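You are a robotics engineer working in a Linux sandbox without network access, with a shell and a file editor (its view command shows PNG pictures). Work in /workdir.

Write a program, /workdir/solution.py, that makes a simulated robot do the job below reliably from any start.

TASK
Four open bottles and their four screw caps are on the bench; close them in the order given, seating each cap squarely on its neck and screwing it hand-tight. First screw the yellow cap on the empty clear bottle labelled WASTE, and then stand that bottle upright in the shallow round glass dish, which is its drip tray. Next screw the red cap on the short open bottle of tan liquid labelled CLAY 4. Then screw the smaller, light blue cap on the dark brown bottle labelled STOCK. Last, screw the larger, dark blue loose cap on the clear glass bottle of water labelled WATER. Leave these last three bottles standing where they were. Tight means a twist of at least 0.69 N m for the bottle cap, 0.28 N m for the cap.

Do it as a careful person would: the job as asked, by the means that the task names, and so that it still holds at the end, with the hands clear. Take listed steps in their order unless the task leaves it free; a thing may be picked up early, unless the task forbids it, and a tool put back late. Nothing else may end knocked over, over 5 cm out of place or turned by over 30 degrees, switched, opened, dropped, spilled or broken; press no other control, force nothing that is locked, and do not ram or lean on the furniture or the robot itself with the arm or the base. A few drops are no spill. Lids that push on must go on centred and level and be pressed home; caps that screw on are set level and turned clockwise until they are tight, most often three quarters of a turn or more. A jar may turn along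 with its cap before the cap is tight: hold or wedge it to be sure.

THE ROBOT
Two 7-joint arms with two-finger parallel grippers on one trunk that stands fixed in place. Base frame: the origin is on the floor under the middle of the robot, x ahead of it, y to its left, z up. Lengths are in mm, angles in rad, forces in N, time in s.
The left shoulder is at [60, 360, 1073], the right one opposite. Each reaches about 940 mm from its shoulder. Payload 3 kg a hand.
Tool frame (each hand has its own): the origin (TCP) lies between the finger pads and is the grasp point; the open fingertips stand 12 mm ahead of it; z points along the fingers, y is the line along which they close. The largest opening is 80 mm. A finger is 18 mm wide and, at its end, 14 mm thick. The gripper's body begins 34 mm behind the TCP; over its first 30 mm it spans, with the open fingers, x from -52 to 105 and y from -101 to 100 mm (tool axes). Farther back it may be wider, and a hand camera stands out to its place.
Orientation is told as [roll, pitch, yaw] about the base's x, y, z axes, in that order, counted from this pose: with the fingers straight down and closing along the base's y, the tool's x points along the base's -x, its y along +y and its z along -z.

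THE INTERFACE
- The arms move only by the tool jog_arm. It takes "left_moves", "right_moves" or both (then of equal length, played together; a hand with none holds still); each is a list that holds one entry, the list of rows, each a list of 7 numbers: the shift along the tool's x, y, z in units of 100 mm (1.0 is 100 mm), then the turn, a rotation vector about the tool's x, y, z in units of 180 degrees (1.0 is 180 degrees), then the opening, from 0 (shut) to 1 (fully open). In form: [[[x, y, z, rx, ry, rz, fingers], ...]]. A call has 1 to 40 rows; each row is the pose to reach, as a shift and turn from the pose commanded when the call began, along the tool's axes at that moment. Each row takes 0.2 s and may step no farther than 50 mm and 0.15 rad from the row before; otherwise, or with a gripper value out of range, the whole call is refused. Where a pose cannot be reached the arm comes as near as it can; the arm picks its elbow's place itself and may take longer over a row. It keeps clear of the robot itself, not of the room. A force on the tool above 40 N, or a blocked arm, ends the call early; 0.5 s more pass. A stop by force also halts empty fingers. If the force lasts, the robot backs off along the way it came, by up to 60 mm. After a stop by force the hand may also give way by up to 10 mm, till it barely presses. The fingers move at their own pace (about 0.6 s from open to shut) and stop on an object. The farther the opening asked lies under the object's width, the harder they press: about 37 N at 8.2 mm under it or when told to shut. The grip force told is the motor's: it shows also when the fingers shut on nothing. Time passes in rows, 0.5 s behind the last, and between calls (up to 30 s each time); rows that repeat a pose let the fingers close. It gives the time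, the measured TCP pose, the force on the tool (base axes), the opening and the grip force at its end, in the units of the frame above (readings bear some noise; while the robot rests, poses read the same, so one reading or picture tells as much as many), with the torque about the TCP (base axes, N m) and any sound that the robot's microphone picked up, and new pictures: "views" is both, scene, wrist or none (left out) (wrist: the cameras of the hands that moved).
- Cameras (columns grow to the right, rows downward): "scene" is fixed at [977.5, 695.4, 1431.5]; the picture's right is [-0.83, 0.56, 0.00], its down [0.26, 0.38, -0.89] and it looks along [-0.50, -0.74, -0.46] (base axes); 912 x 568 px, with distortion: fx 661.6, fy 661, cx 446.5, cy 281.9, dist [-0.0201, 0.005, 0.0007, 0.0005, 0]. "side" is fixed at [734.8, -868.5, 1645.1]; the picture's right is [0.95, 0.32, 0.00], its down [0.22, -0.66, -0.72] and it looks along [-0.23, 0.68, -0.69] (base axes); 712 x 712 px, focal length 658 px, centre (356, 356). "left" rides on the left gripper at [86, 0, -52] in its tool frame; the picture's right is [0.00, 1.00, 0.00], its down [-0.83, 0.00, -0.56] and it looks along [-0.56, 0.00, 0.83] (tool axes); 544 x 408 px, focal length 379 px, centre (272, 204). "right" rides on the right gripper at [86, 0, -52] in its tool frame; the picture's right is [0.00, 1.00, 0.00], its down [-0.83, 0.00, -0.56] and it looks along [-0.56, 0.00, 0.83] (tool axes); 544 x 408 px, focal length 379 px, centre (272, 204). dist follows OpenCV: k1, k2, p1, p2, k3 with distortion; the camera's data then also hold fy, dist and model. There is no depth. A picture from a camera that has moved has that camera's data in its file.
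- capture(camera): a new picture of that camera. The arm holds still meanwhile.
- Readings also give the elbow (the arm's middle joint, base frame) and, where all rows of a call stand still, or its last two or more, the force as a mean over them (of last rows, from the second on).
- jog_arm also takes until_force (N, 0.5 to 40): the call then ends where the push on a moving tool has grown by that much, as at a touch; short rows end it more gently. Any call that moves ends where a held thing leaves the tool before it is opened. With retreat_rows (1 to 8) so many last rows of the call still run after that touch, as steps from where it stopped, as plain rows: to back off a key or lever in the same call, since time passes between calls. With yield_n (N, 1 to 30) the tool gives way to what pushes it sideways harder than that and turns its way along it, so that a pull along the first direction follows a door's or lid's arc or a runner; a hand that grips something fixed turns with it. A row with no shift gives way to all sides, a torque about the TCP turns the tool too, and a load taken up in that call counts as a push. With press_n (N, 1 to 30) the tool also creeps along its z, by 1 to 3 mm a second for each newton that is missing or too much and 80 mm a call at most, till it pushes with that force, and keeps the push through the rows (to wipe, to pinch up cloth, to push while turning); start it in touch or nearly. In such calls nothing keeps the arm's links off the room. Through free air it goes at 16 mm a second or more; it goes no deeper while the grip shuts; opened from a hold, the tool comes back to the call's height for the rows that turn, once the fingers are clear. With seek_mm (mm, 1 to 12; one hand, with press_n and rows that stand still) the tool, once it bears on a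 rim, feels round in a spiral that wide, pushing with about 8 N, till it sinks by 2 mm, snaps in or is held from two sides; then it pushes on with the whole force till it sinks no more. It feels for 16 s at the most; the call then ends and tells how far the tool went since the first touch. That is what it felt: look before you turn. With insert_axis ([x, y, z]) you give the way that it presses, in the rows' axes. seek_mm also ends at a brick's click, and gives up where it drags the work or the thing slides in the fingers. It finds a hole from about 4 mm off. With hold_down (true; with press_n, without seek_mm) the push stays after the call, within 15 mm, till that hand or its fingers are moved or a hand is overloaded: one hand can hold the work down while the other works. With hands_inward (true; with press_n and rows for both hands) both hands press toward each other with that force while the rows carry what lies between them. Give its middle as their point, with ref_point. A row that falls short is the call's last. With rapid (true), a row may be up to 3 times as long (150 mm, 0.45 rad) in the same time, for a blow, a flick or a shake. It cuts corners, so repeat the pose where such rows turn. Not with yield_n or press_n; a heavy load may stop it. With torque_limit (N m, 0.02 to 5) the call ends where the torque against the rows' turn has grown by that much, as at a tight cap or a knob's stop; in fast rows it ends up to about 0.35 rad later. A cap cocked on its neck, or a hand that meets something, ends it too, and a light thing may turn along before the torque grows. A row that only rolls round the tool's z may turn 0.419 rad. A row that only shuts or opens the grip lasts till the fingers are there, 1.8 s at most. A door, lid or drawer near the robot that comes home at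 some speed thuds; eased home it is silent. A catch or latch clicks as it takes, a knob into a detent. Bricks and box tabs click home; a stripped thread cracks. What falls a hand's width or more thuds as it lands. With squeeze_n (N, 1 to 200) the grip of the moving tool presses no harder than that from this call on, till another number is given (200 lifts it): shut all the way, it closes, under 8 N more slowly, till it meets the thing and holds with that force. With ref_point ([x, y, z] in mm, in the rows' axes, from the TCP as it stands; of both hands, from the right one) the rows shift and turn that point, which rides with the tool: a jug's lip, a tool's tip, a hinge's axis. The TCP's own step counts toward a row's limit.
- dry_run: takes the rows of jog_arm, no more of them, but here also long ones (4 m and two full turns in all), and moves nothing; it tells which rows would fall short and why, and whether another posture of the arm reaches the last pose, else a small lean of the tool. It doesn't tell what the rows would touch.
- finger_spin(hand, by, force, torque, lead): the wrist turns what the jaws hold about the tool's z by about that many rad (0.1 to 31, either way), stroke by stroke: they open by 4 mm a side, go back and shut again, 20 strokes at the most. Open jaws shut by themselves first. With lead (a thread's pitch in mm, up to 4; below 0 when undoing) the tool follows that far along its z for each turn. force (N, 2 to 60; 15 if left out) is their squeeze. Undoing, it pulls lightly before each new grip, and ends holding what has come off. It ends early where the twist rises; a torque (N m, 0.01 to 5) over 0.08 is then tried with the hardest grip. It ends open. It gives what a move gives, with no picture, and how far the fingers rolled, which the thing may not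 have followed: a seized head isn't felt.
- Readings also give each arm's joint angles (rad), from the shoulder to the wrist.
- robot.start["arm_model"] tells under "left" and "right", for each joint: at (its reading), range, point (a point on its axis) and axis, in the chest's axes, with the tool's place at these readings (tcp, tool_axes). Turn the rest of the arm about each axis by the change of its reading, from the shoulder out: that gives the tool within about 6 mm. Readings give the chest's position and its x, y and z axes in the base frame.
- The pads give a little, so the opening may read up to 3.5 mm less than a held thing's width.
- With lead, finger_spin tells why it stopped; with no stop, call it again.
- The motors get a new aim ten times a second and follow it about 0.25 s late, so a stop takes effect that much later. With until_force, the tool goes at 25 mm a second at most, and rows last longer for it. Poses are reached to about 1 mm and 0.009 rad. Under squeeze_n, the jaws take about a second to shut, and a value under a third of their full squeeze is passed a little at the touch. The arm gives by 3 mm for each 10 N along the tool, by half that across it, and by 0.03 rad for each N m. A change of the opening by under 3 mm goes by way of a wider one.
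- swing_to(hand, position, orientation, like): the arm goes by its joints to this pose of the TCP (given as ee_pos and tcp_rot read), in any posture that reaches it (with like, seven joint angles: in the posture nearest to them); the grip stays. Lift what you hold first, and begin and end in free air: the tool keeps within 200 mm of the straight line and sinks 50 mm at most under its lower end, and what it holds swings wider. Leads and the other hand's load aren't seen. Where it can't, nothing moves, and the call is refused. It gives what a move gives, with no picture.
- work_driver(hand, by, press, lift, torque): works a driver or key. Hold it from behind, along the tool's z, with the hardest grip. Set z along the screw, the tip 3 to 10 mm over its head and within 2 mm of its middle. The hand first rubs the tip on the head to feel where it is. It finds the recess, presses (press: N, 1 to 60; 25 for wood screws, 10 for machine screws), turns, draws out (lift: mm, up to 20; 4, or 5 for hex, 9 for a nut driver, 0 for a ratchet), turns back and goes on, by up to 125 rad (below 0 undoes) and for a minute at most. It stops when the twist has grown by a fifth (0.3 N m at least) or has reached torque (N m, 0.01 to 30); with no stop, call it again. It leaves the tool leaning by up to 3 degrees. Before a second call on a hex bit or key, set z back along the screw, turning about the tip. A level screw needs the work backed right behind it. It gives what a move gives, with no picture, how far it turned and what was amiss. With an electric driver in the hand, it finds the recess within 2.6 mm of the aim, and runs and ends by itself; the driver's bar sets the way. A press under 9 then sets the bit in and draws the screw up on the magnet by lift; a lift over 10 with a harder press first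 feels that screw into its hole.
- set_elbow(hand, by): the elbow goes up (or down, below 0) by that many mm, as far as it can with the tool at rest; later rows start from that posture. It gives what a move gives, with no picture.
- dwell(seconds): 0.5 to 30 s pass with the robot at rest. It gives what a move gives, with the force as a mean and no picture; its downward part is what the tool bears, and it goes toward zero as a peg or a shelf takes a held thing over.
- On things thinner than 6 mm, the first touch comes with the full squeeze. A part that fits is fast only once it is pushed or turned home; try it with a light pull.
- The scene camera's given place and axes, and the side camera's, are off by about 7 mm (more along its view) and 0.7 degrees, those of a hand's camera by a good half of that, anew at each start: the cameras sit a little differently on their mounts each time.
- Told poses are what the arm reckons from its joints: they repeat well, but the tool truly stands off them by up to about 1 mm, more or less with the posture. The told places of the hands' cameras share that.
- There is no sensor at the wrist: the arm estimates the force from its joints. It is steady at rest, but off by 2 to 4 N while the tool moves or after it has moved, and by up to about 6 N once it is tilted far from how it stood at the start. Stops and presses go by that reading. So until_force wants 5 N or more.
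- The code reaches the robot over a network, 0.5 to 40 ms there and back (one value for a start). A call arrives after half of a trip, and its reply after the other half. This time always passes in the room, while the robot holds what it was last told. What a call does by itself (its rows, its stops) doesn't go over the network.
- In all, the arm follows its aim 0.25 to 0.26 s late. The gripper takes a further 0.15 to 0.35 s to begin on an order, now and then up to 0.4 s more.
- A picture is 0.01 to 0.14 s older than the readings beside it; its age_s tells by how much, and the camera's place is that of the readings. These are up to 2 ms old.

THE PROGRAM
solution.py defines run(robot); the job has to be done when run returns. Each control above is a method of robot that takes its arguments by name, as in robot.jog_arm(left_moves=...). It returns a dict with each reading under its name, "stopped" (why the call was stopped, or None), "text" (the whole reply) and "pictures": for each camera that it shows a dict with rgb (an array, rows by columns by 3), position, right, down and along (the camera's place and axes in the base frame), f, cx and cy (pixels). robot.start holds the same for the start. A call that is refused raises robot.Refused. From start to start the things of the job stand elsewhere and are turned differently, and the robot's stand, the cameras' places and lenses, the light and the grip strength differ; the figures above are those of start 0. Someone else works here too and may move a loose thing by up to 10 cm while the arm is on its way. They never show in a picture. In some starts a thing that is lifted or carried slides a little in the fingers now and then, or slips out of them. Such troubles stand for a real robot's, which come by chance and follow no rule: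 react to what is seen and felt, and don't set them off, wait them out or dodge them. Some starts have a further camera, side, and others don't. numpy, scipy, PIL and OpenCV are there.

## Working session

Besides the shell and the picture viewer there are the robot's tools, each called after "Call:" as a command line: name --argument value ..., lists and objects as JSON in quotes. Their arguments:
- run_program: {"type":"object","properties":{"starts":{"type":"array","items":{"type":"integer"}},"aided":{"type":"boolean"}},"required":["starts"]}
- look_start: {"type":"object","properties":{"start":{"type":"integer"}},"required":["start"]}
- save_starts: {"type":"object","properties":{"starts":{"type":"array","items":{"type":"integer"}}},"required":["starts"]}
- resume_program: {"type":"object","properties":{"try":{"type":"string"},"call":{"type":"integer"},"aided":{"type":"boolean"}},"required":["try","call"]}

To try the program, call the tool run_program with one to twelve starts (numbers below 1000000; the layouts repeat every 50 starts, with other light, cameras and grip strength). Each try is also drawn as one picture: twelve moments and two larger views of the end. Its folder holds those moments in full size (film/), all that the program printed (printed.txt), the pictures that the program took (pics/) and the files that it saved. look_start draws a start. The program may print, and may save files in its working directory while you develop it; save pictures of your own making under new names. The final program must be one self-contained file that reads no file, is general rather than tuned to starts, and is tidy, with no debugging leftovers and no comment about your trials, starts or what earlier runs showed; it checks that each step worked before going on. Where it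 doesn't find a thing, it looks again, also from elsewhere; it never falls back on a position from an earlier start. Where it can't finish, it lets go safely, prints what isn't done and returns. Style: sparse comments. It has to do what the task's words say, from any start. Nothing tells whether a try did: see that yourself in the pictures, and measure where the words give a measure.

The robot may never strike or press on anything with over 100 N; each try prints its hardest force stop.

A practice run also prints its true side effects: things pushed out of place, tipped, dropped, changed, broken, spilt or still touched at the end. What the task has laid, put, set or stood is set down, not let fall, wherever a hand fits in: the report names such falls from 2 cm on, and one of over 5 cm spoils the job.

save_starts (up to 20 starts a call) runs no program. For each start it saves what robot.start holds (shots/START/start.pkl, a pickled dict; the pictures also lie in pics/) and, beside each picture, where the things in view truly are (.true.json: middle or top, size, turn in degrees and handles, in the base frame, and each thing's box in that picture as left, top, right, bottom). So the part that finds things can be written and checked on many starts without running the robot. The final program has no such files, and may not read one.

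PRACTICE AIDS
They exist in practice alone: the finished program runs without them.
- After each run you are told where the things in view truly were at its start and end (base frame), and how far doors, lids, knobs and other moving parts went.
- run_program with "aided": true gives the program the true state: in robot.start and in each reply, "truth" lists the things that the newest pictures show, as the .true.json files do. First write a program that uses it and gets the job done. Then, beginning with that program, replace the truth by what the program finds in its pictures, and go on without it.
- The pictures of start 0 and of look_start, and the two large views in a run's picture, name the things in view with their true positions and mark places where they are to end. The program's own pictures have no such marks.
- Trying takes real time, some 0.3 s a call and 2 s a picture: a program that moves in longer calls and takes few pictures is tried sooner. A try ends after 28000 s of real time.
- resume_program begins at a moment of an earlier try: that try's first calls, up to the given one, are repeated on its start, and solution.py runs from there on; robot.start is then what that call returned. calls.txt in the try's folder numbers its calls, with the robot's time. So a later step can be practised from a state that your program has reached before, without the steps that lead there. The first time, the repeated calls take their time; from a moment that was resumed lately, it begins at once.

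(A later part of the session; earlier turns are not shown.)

```bash
cd /workdir && cat dev/tq.py | head -50; cat src/p2_kin.py
```

```text
import re,sys,numpy as np
# torque traces while tightening
for run in sys.argv[1:]:
    on=False
    for l in open(f'runs/{run}/log.txt'):
        if '>> turn_home' in l: on=True;print('\n',l.strip()[:150]);continue
        if on and '>>' in l: on=False
        if on and ' jog ' in l:
            a=lambda k,i=0:np.array(re.findall(k+r'=\[([^\]]*)\]',l)[i].split(),float)
            w=float(re.search(r' w=([\d.]+)',l)[1])
            if w<60: print(f"{a('r')[2]:.0f}:{a('M')[2]:.2f}/{a('M',1)[2]:.2f}",end=' ')
            else: print('|',end='')
            if 'heard' in l: print(re.search(r"heard[^']*",l)[0],end=' ')


def twist_between(a, b, axis):
    return np.arctan2(dot(np.cross(a, b), axis), dot(a, b) - dot(a, axis) * dot(b, axis))


class Chain:
    """Kinematics of one arm, from the model that the robot tells."""

    def __init__(self, model, start):
        chest = np.array(start['chest axes']).T
        origin = np.array(start['chest position'])
        self.at = np.array(model['at'])
        self.lo, self.hi = np.array(model['range']).T
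        self.point = np.array(model['point']) @ chest.T + origin
        self.axis = unit(np.array(model['axis']) @ chest.T)
        self.tcp = chest @ model['tcp'] + origin
        self.tool = chest @ np.array(model['tool_axes']).T
        P, A = self.point, self.axis
        self.shoulder = P[0]
        upper, fore = P[3] - P[0], P[4] - P[3]
        self.upper, self.fore = np.linalg.norm(upper), np.linalg.norm(fore)
        self.upper_skew = math.acos(abs(unit(upper) @ A[2]))
        self.fore_skew = math.acos(abs(unit(fore) @ A[4]))
        self.wrist = self.tool.T @ (P[5] - self.tcp)
        self.a6, self.a7 = self.tool.T @ A[5], self.tool.T @ A[6]
        self.sign = np.sign([upper @ A[2], np.cross(upper, fore) @ A[3], fore @ A[4]])
        self.zero = self.at - self.twists(list(A), self.tool[:, 0])

    @staticmethod
    def twists(axes, tool_x):
        a = [np.array([0.0, 1.0, 0.0])] + axes + [tool_x]
        return np.stack([twist_between(a[i], a[i + 2], a[i + 1]) for i in range(7)], -1)

    def forward(self, q):
        R, t, points, axes = np.eye(3), np.zeros(3), [], []
        for p, a, d in zip(self.point, self.axis, np.asarray(q) - self.at):
            points.append(R @ p + t)
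            axes.append(R @ a)
            turn = Rot.from_rotvec(a * d).as_matrix()
            t = t + R @ (p - turn @ p)
            R = R @ turn
        return R @ self.tcp + t, R @ self.tool, np.array(points), np.array(axes)

    def postures(self, p, R, n=60):
        """All sampled joint solutions for a tool pose, each with its margin to the limits."""
        q7 = np.linspace(self.lo[6], self.hi[6], n)
        back = Rot.from_rotvec(np.outer(self.at[6] - q7, self.a7))
        wrist = p + back.apply(self.wrist) @ R.T
        a6 = back.apply(self.a6) @ R.T
        line = wrist - self.shoulder
        d = np.linalg.norm(line, axis=1)
        line = line / d[:, None]
        at_wrist = np.arccos(np.clip((d * d + self.fore ** 2 - self.upper ** 2) / (2 * d * self.fore), -1, 1))
        at_shoulder = np.arccos(np.clip((d * d + self.upper ** 2 - self.fore ** 2) / (2 * d * self.upper), -1, 1))
        e1 = unit(line - dot(line, a6)[:, None] * a6)
        e2 = np.cross(a6, e1)
        c = np.cos(at_wrist + self.fore_skew) / np.maximum(dot(line, e1), 1e-6)
        ok = np.tile((c < 1) & (d < self.upper + self.fore), 2)
        s = np.sqrt(np.maximum(1 - c * c, 0))
        a5 = np.concatenate([c[:, None] * e1 + k * s[:, None] * e2 for k in (1, -1)])[ok]
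        line, a6 = np.tile(line, (2, 1))[ok], np.tile(a6, (2, 1))[ok]
        lean = np.tile(at_shoulder + self.upper_skew, 2)[ok, None]
        side = -unit(a5 - dot(a5, line)[:, None] * line)
        a3 = np.cos(lean) * line + np.sin(lean) * side
        a4 = np.cross(side, line)
        a1 = np.broadcast_to(self.axis[0], a3.shape)
        a7 = np.broadcast_to(R @ self.a7, a3.shape)
        a2 = unit(np.cross(a1, a3))
        s3, s4, s5 = self.sign
        q = np.concatenate([self.twists([a1, k * a2, s3 * a3, s4 * a4, s5 * a5, a6, a7], R[:, 0]) for k in (1, -1)])
        mid = (self.lo + self.hi) / 2
        q = mid + wrap(q + self.zero - mid)
        margin = np.minimum(q - self.lo, self.hi - q).min(1) if len(q) else np.zeros(0)
        return q[margin > 0], margin[margin > 0]

    def balls(self, q):
        """Spheres (centres, radii) that cover the elbow, the upper arm, the forearm and the wrist."""
        tcp, tool, points, axes = self.forward(q)
        elbow, wrist = points[3], points[4]
        start = wrist - dot(wrist - elbow, axes[4]) * axes[4]
        centres = [elbow, (elbow + self.shoulder) / 2, *np.linspace(start, wrist, 5)[1:],
                   wrist + 70 * axes[5], wrist - 70 * axes[5], tcp - 215 * tool[:, 2], tcp - 150 * tool[:, 2]]
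        return np.array(centres), np.array([95, 75, 75, 75, 75, 60, 55, 55, 58, 50])
```

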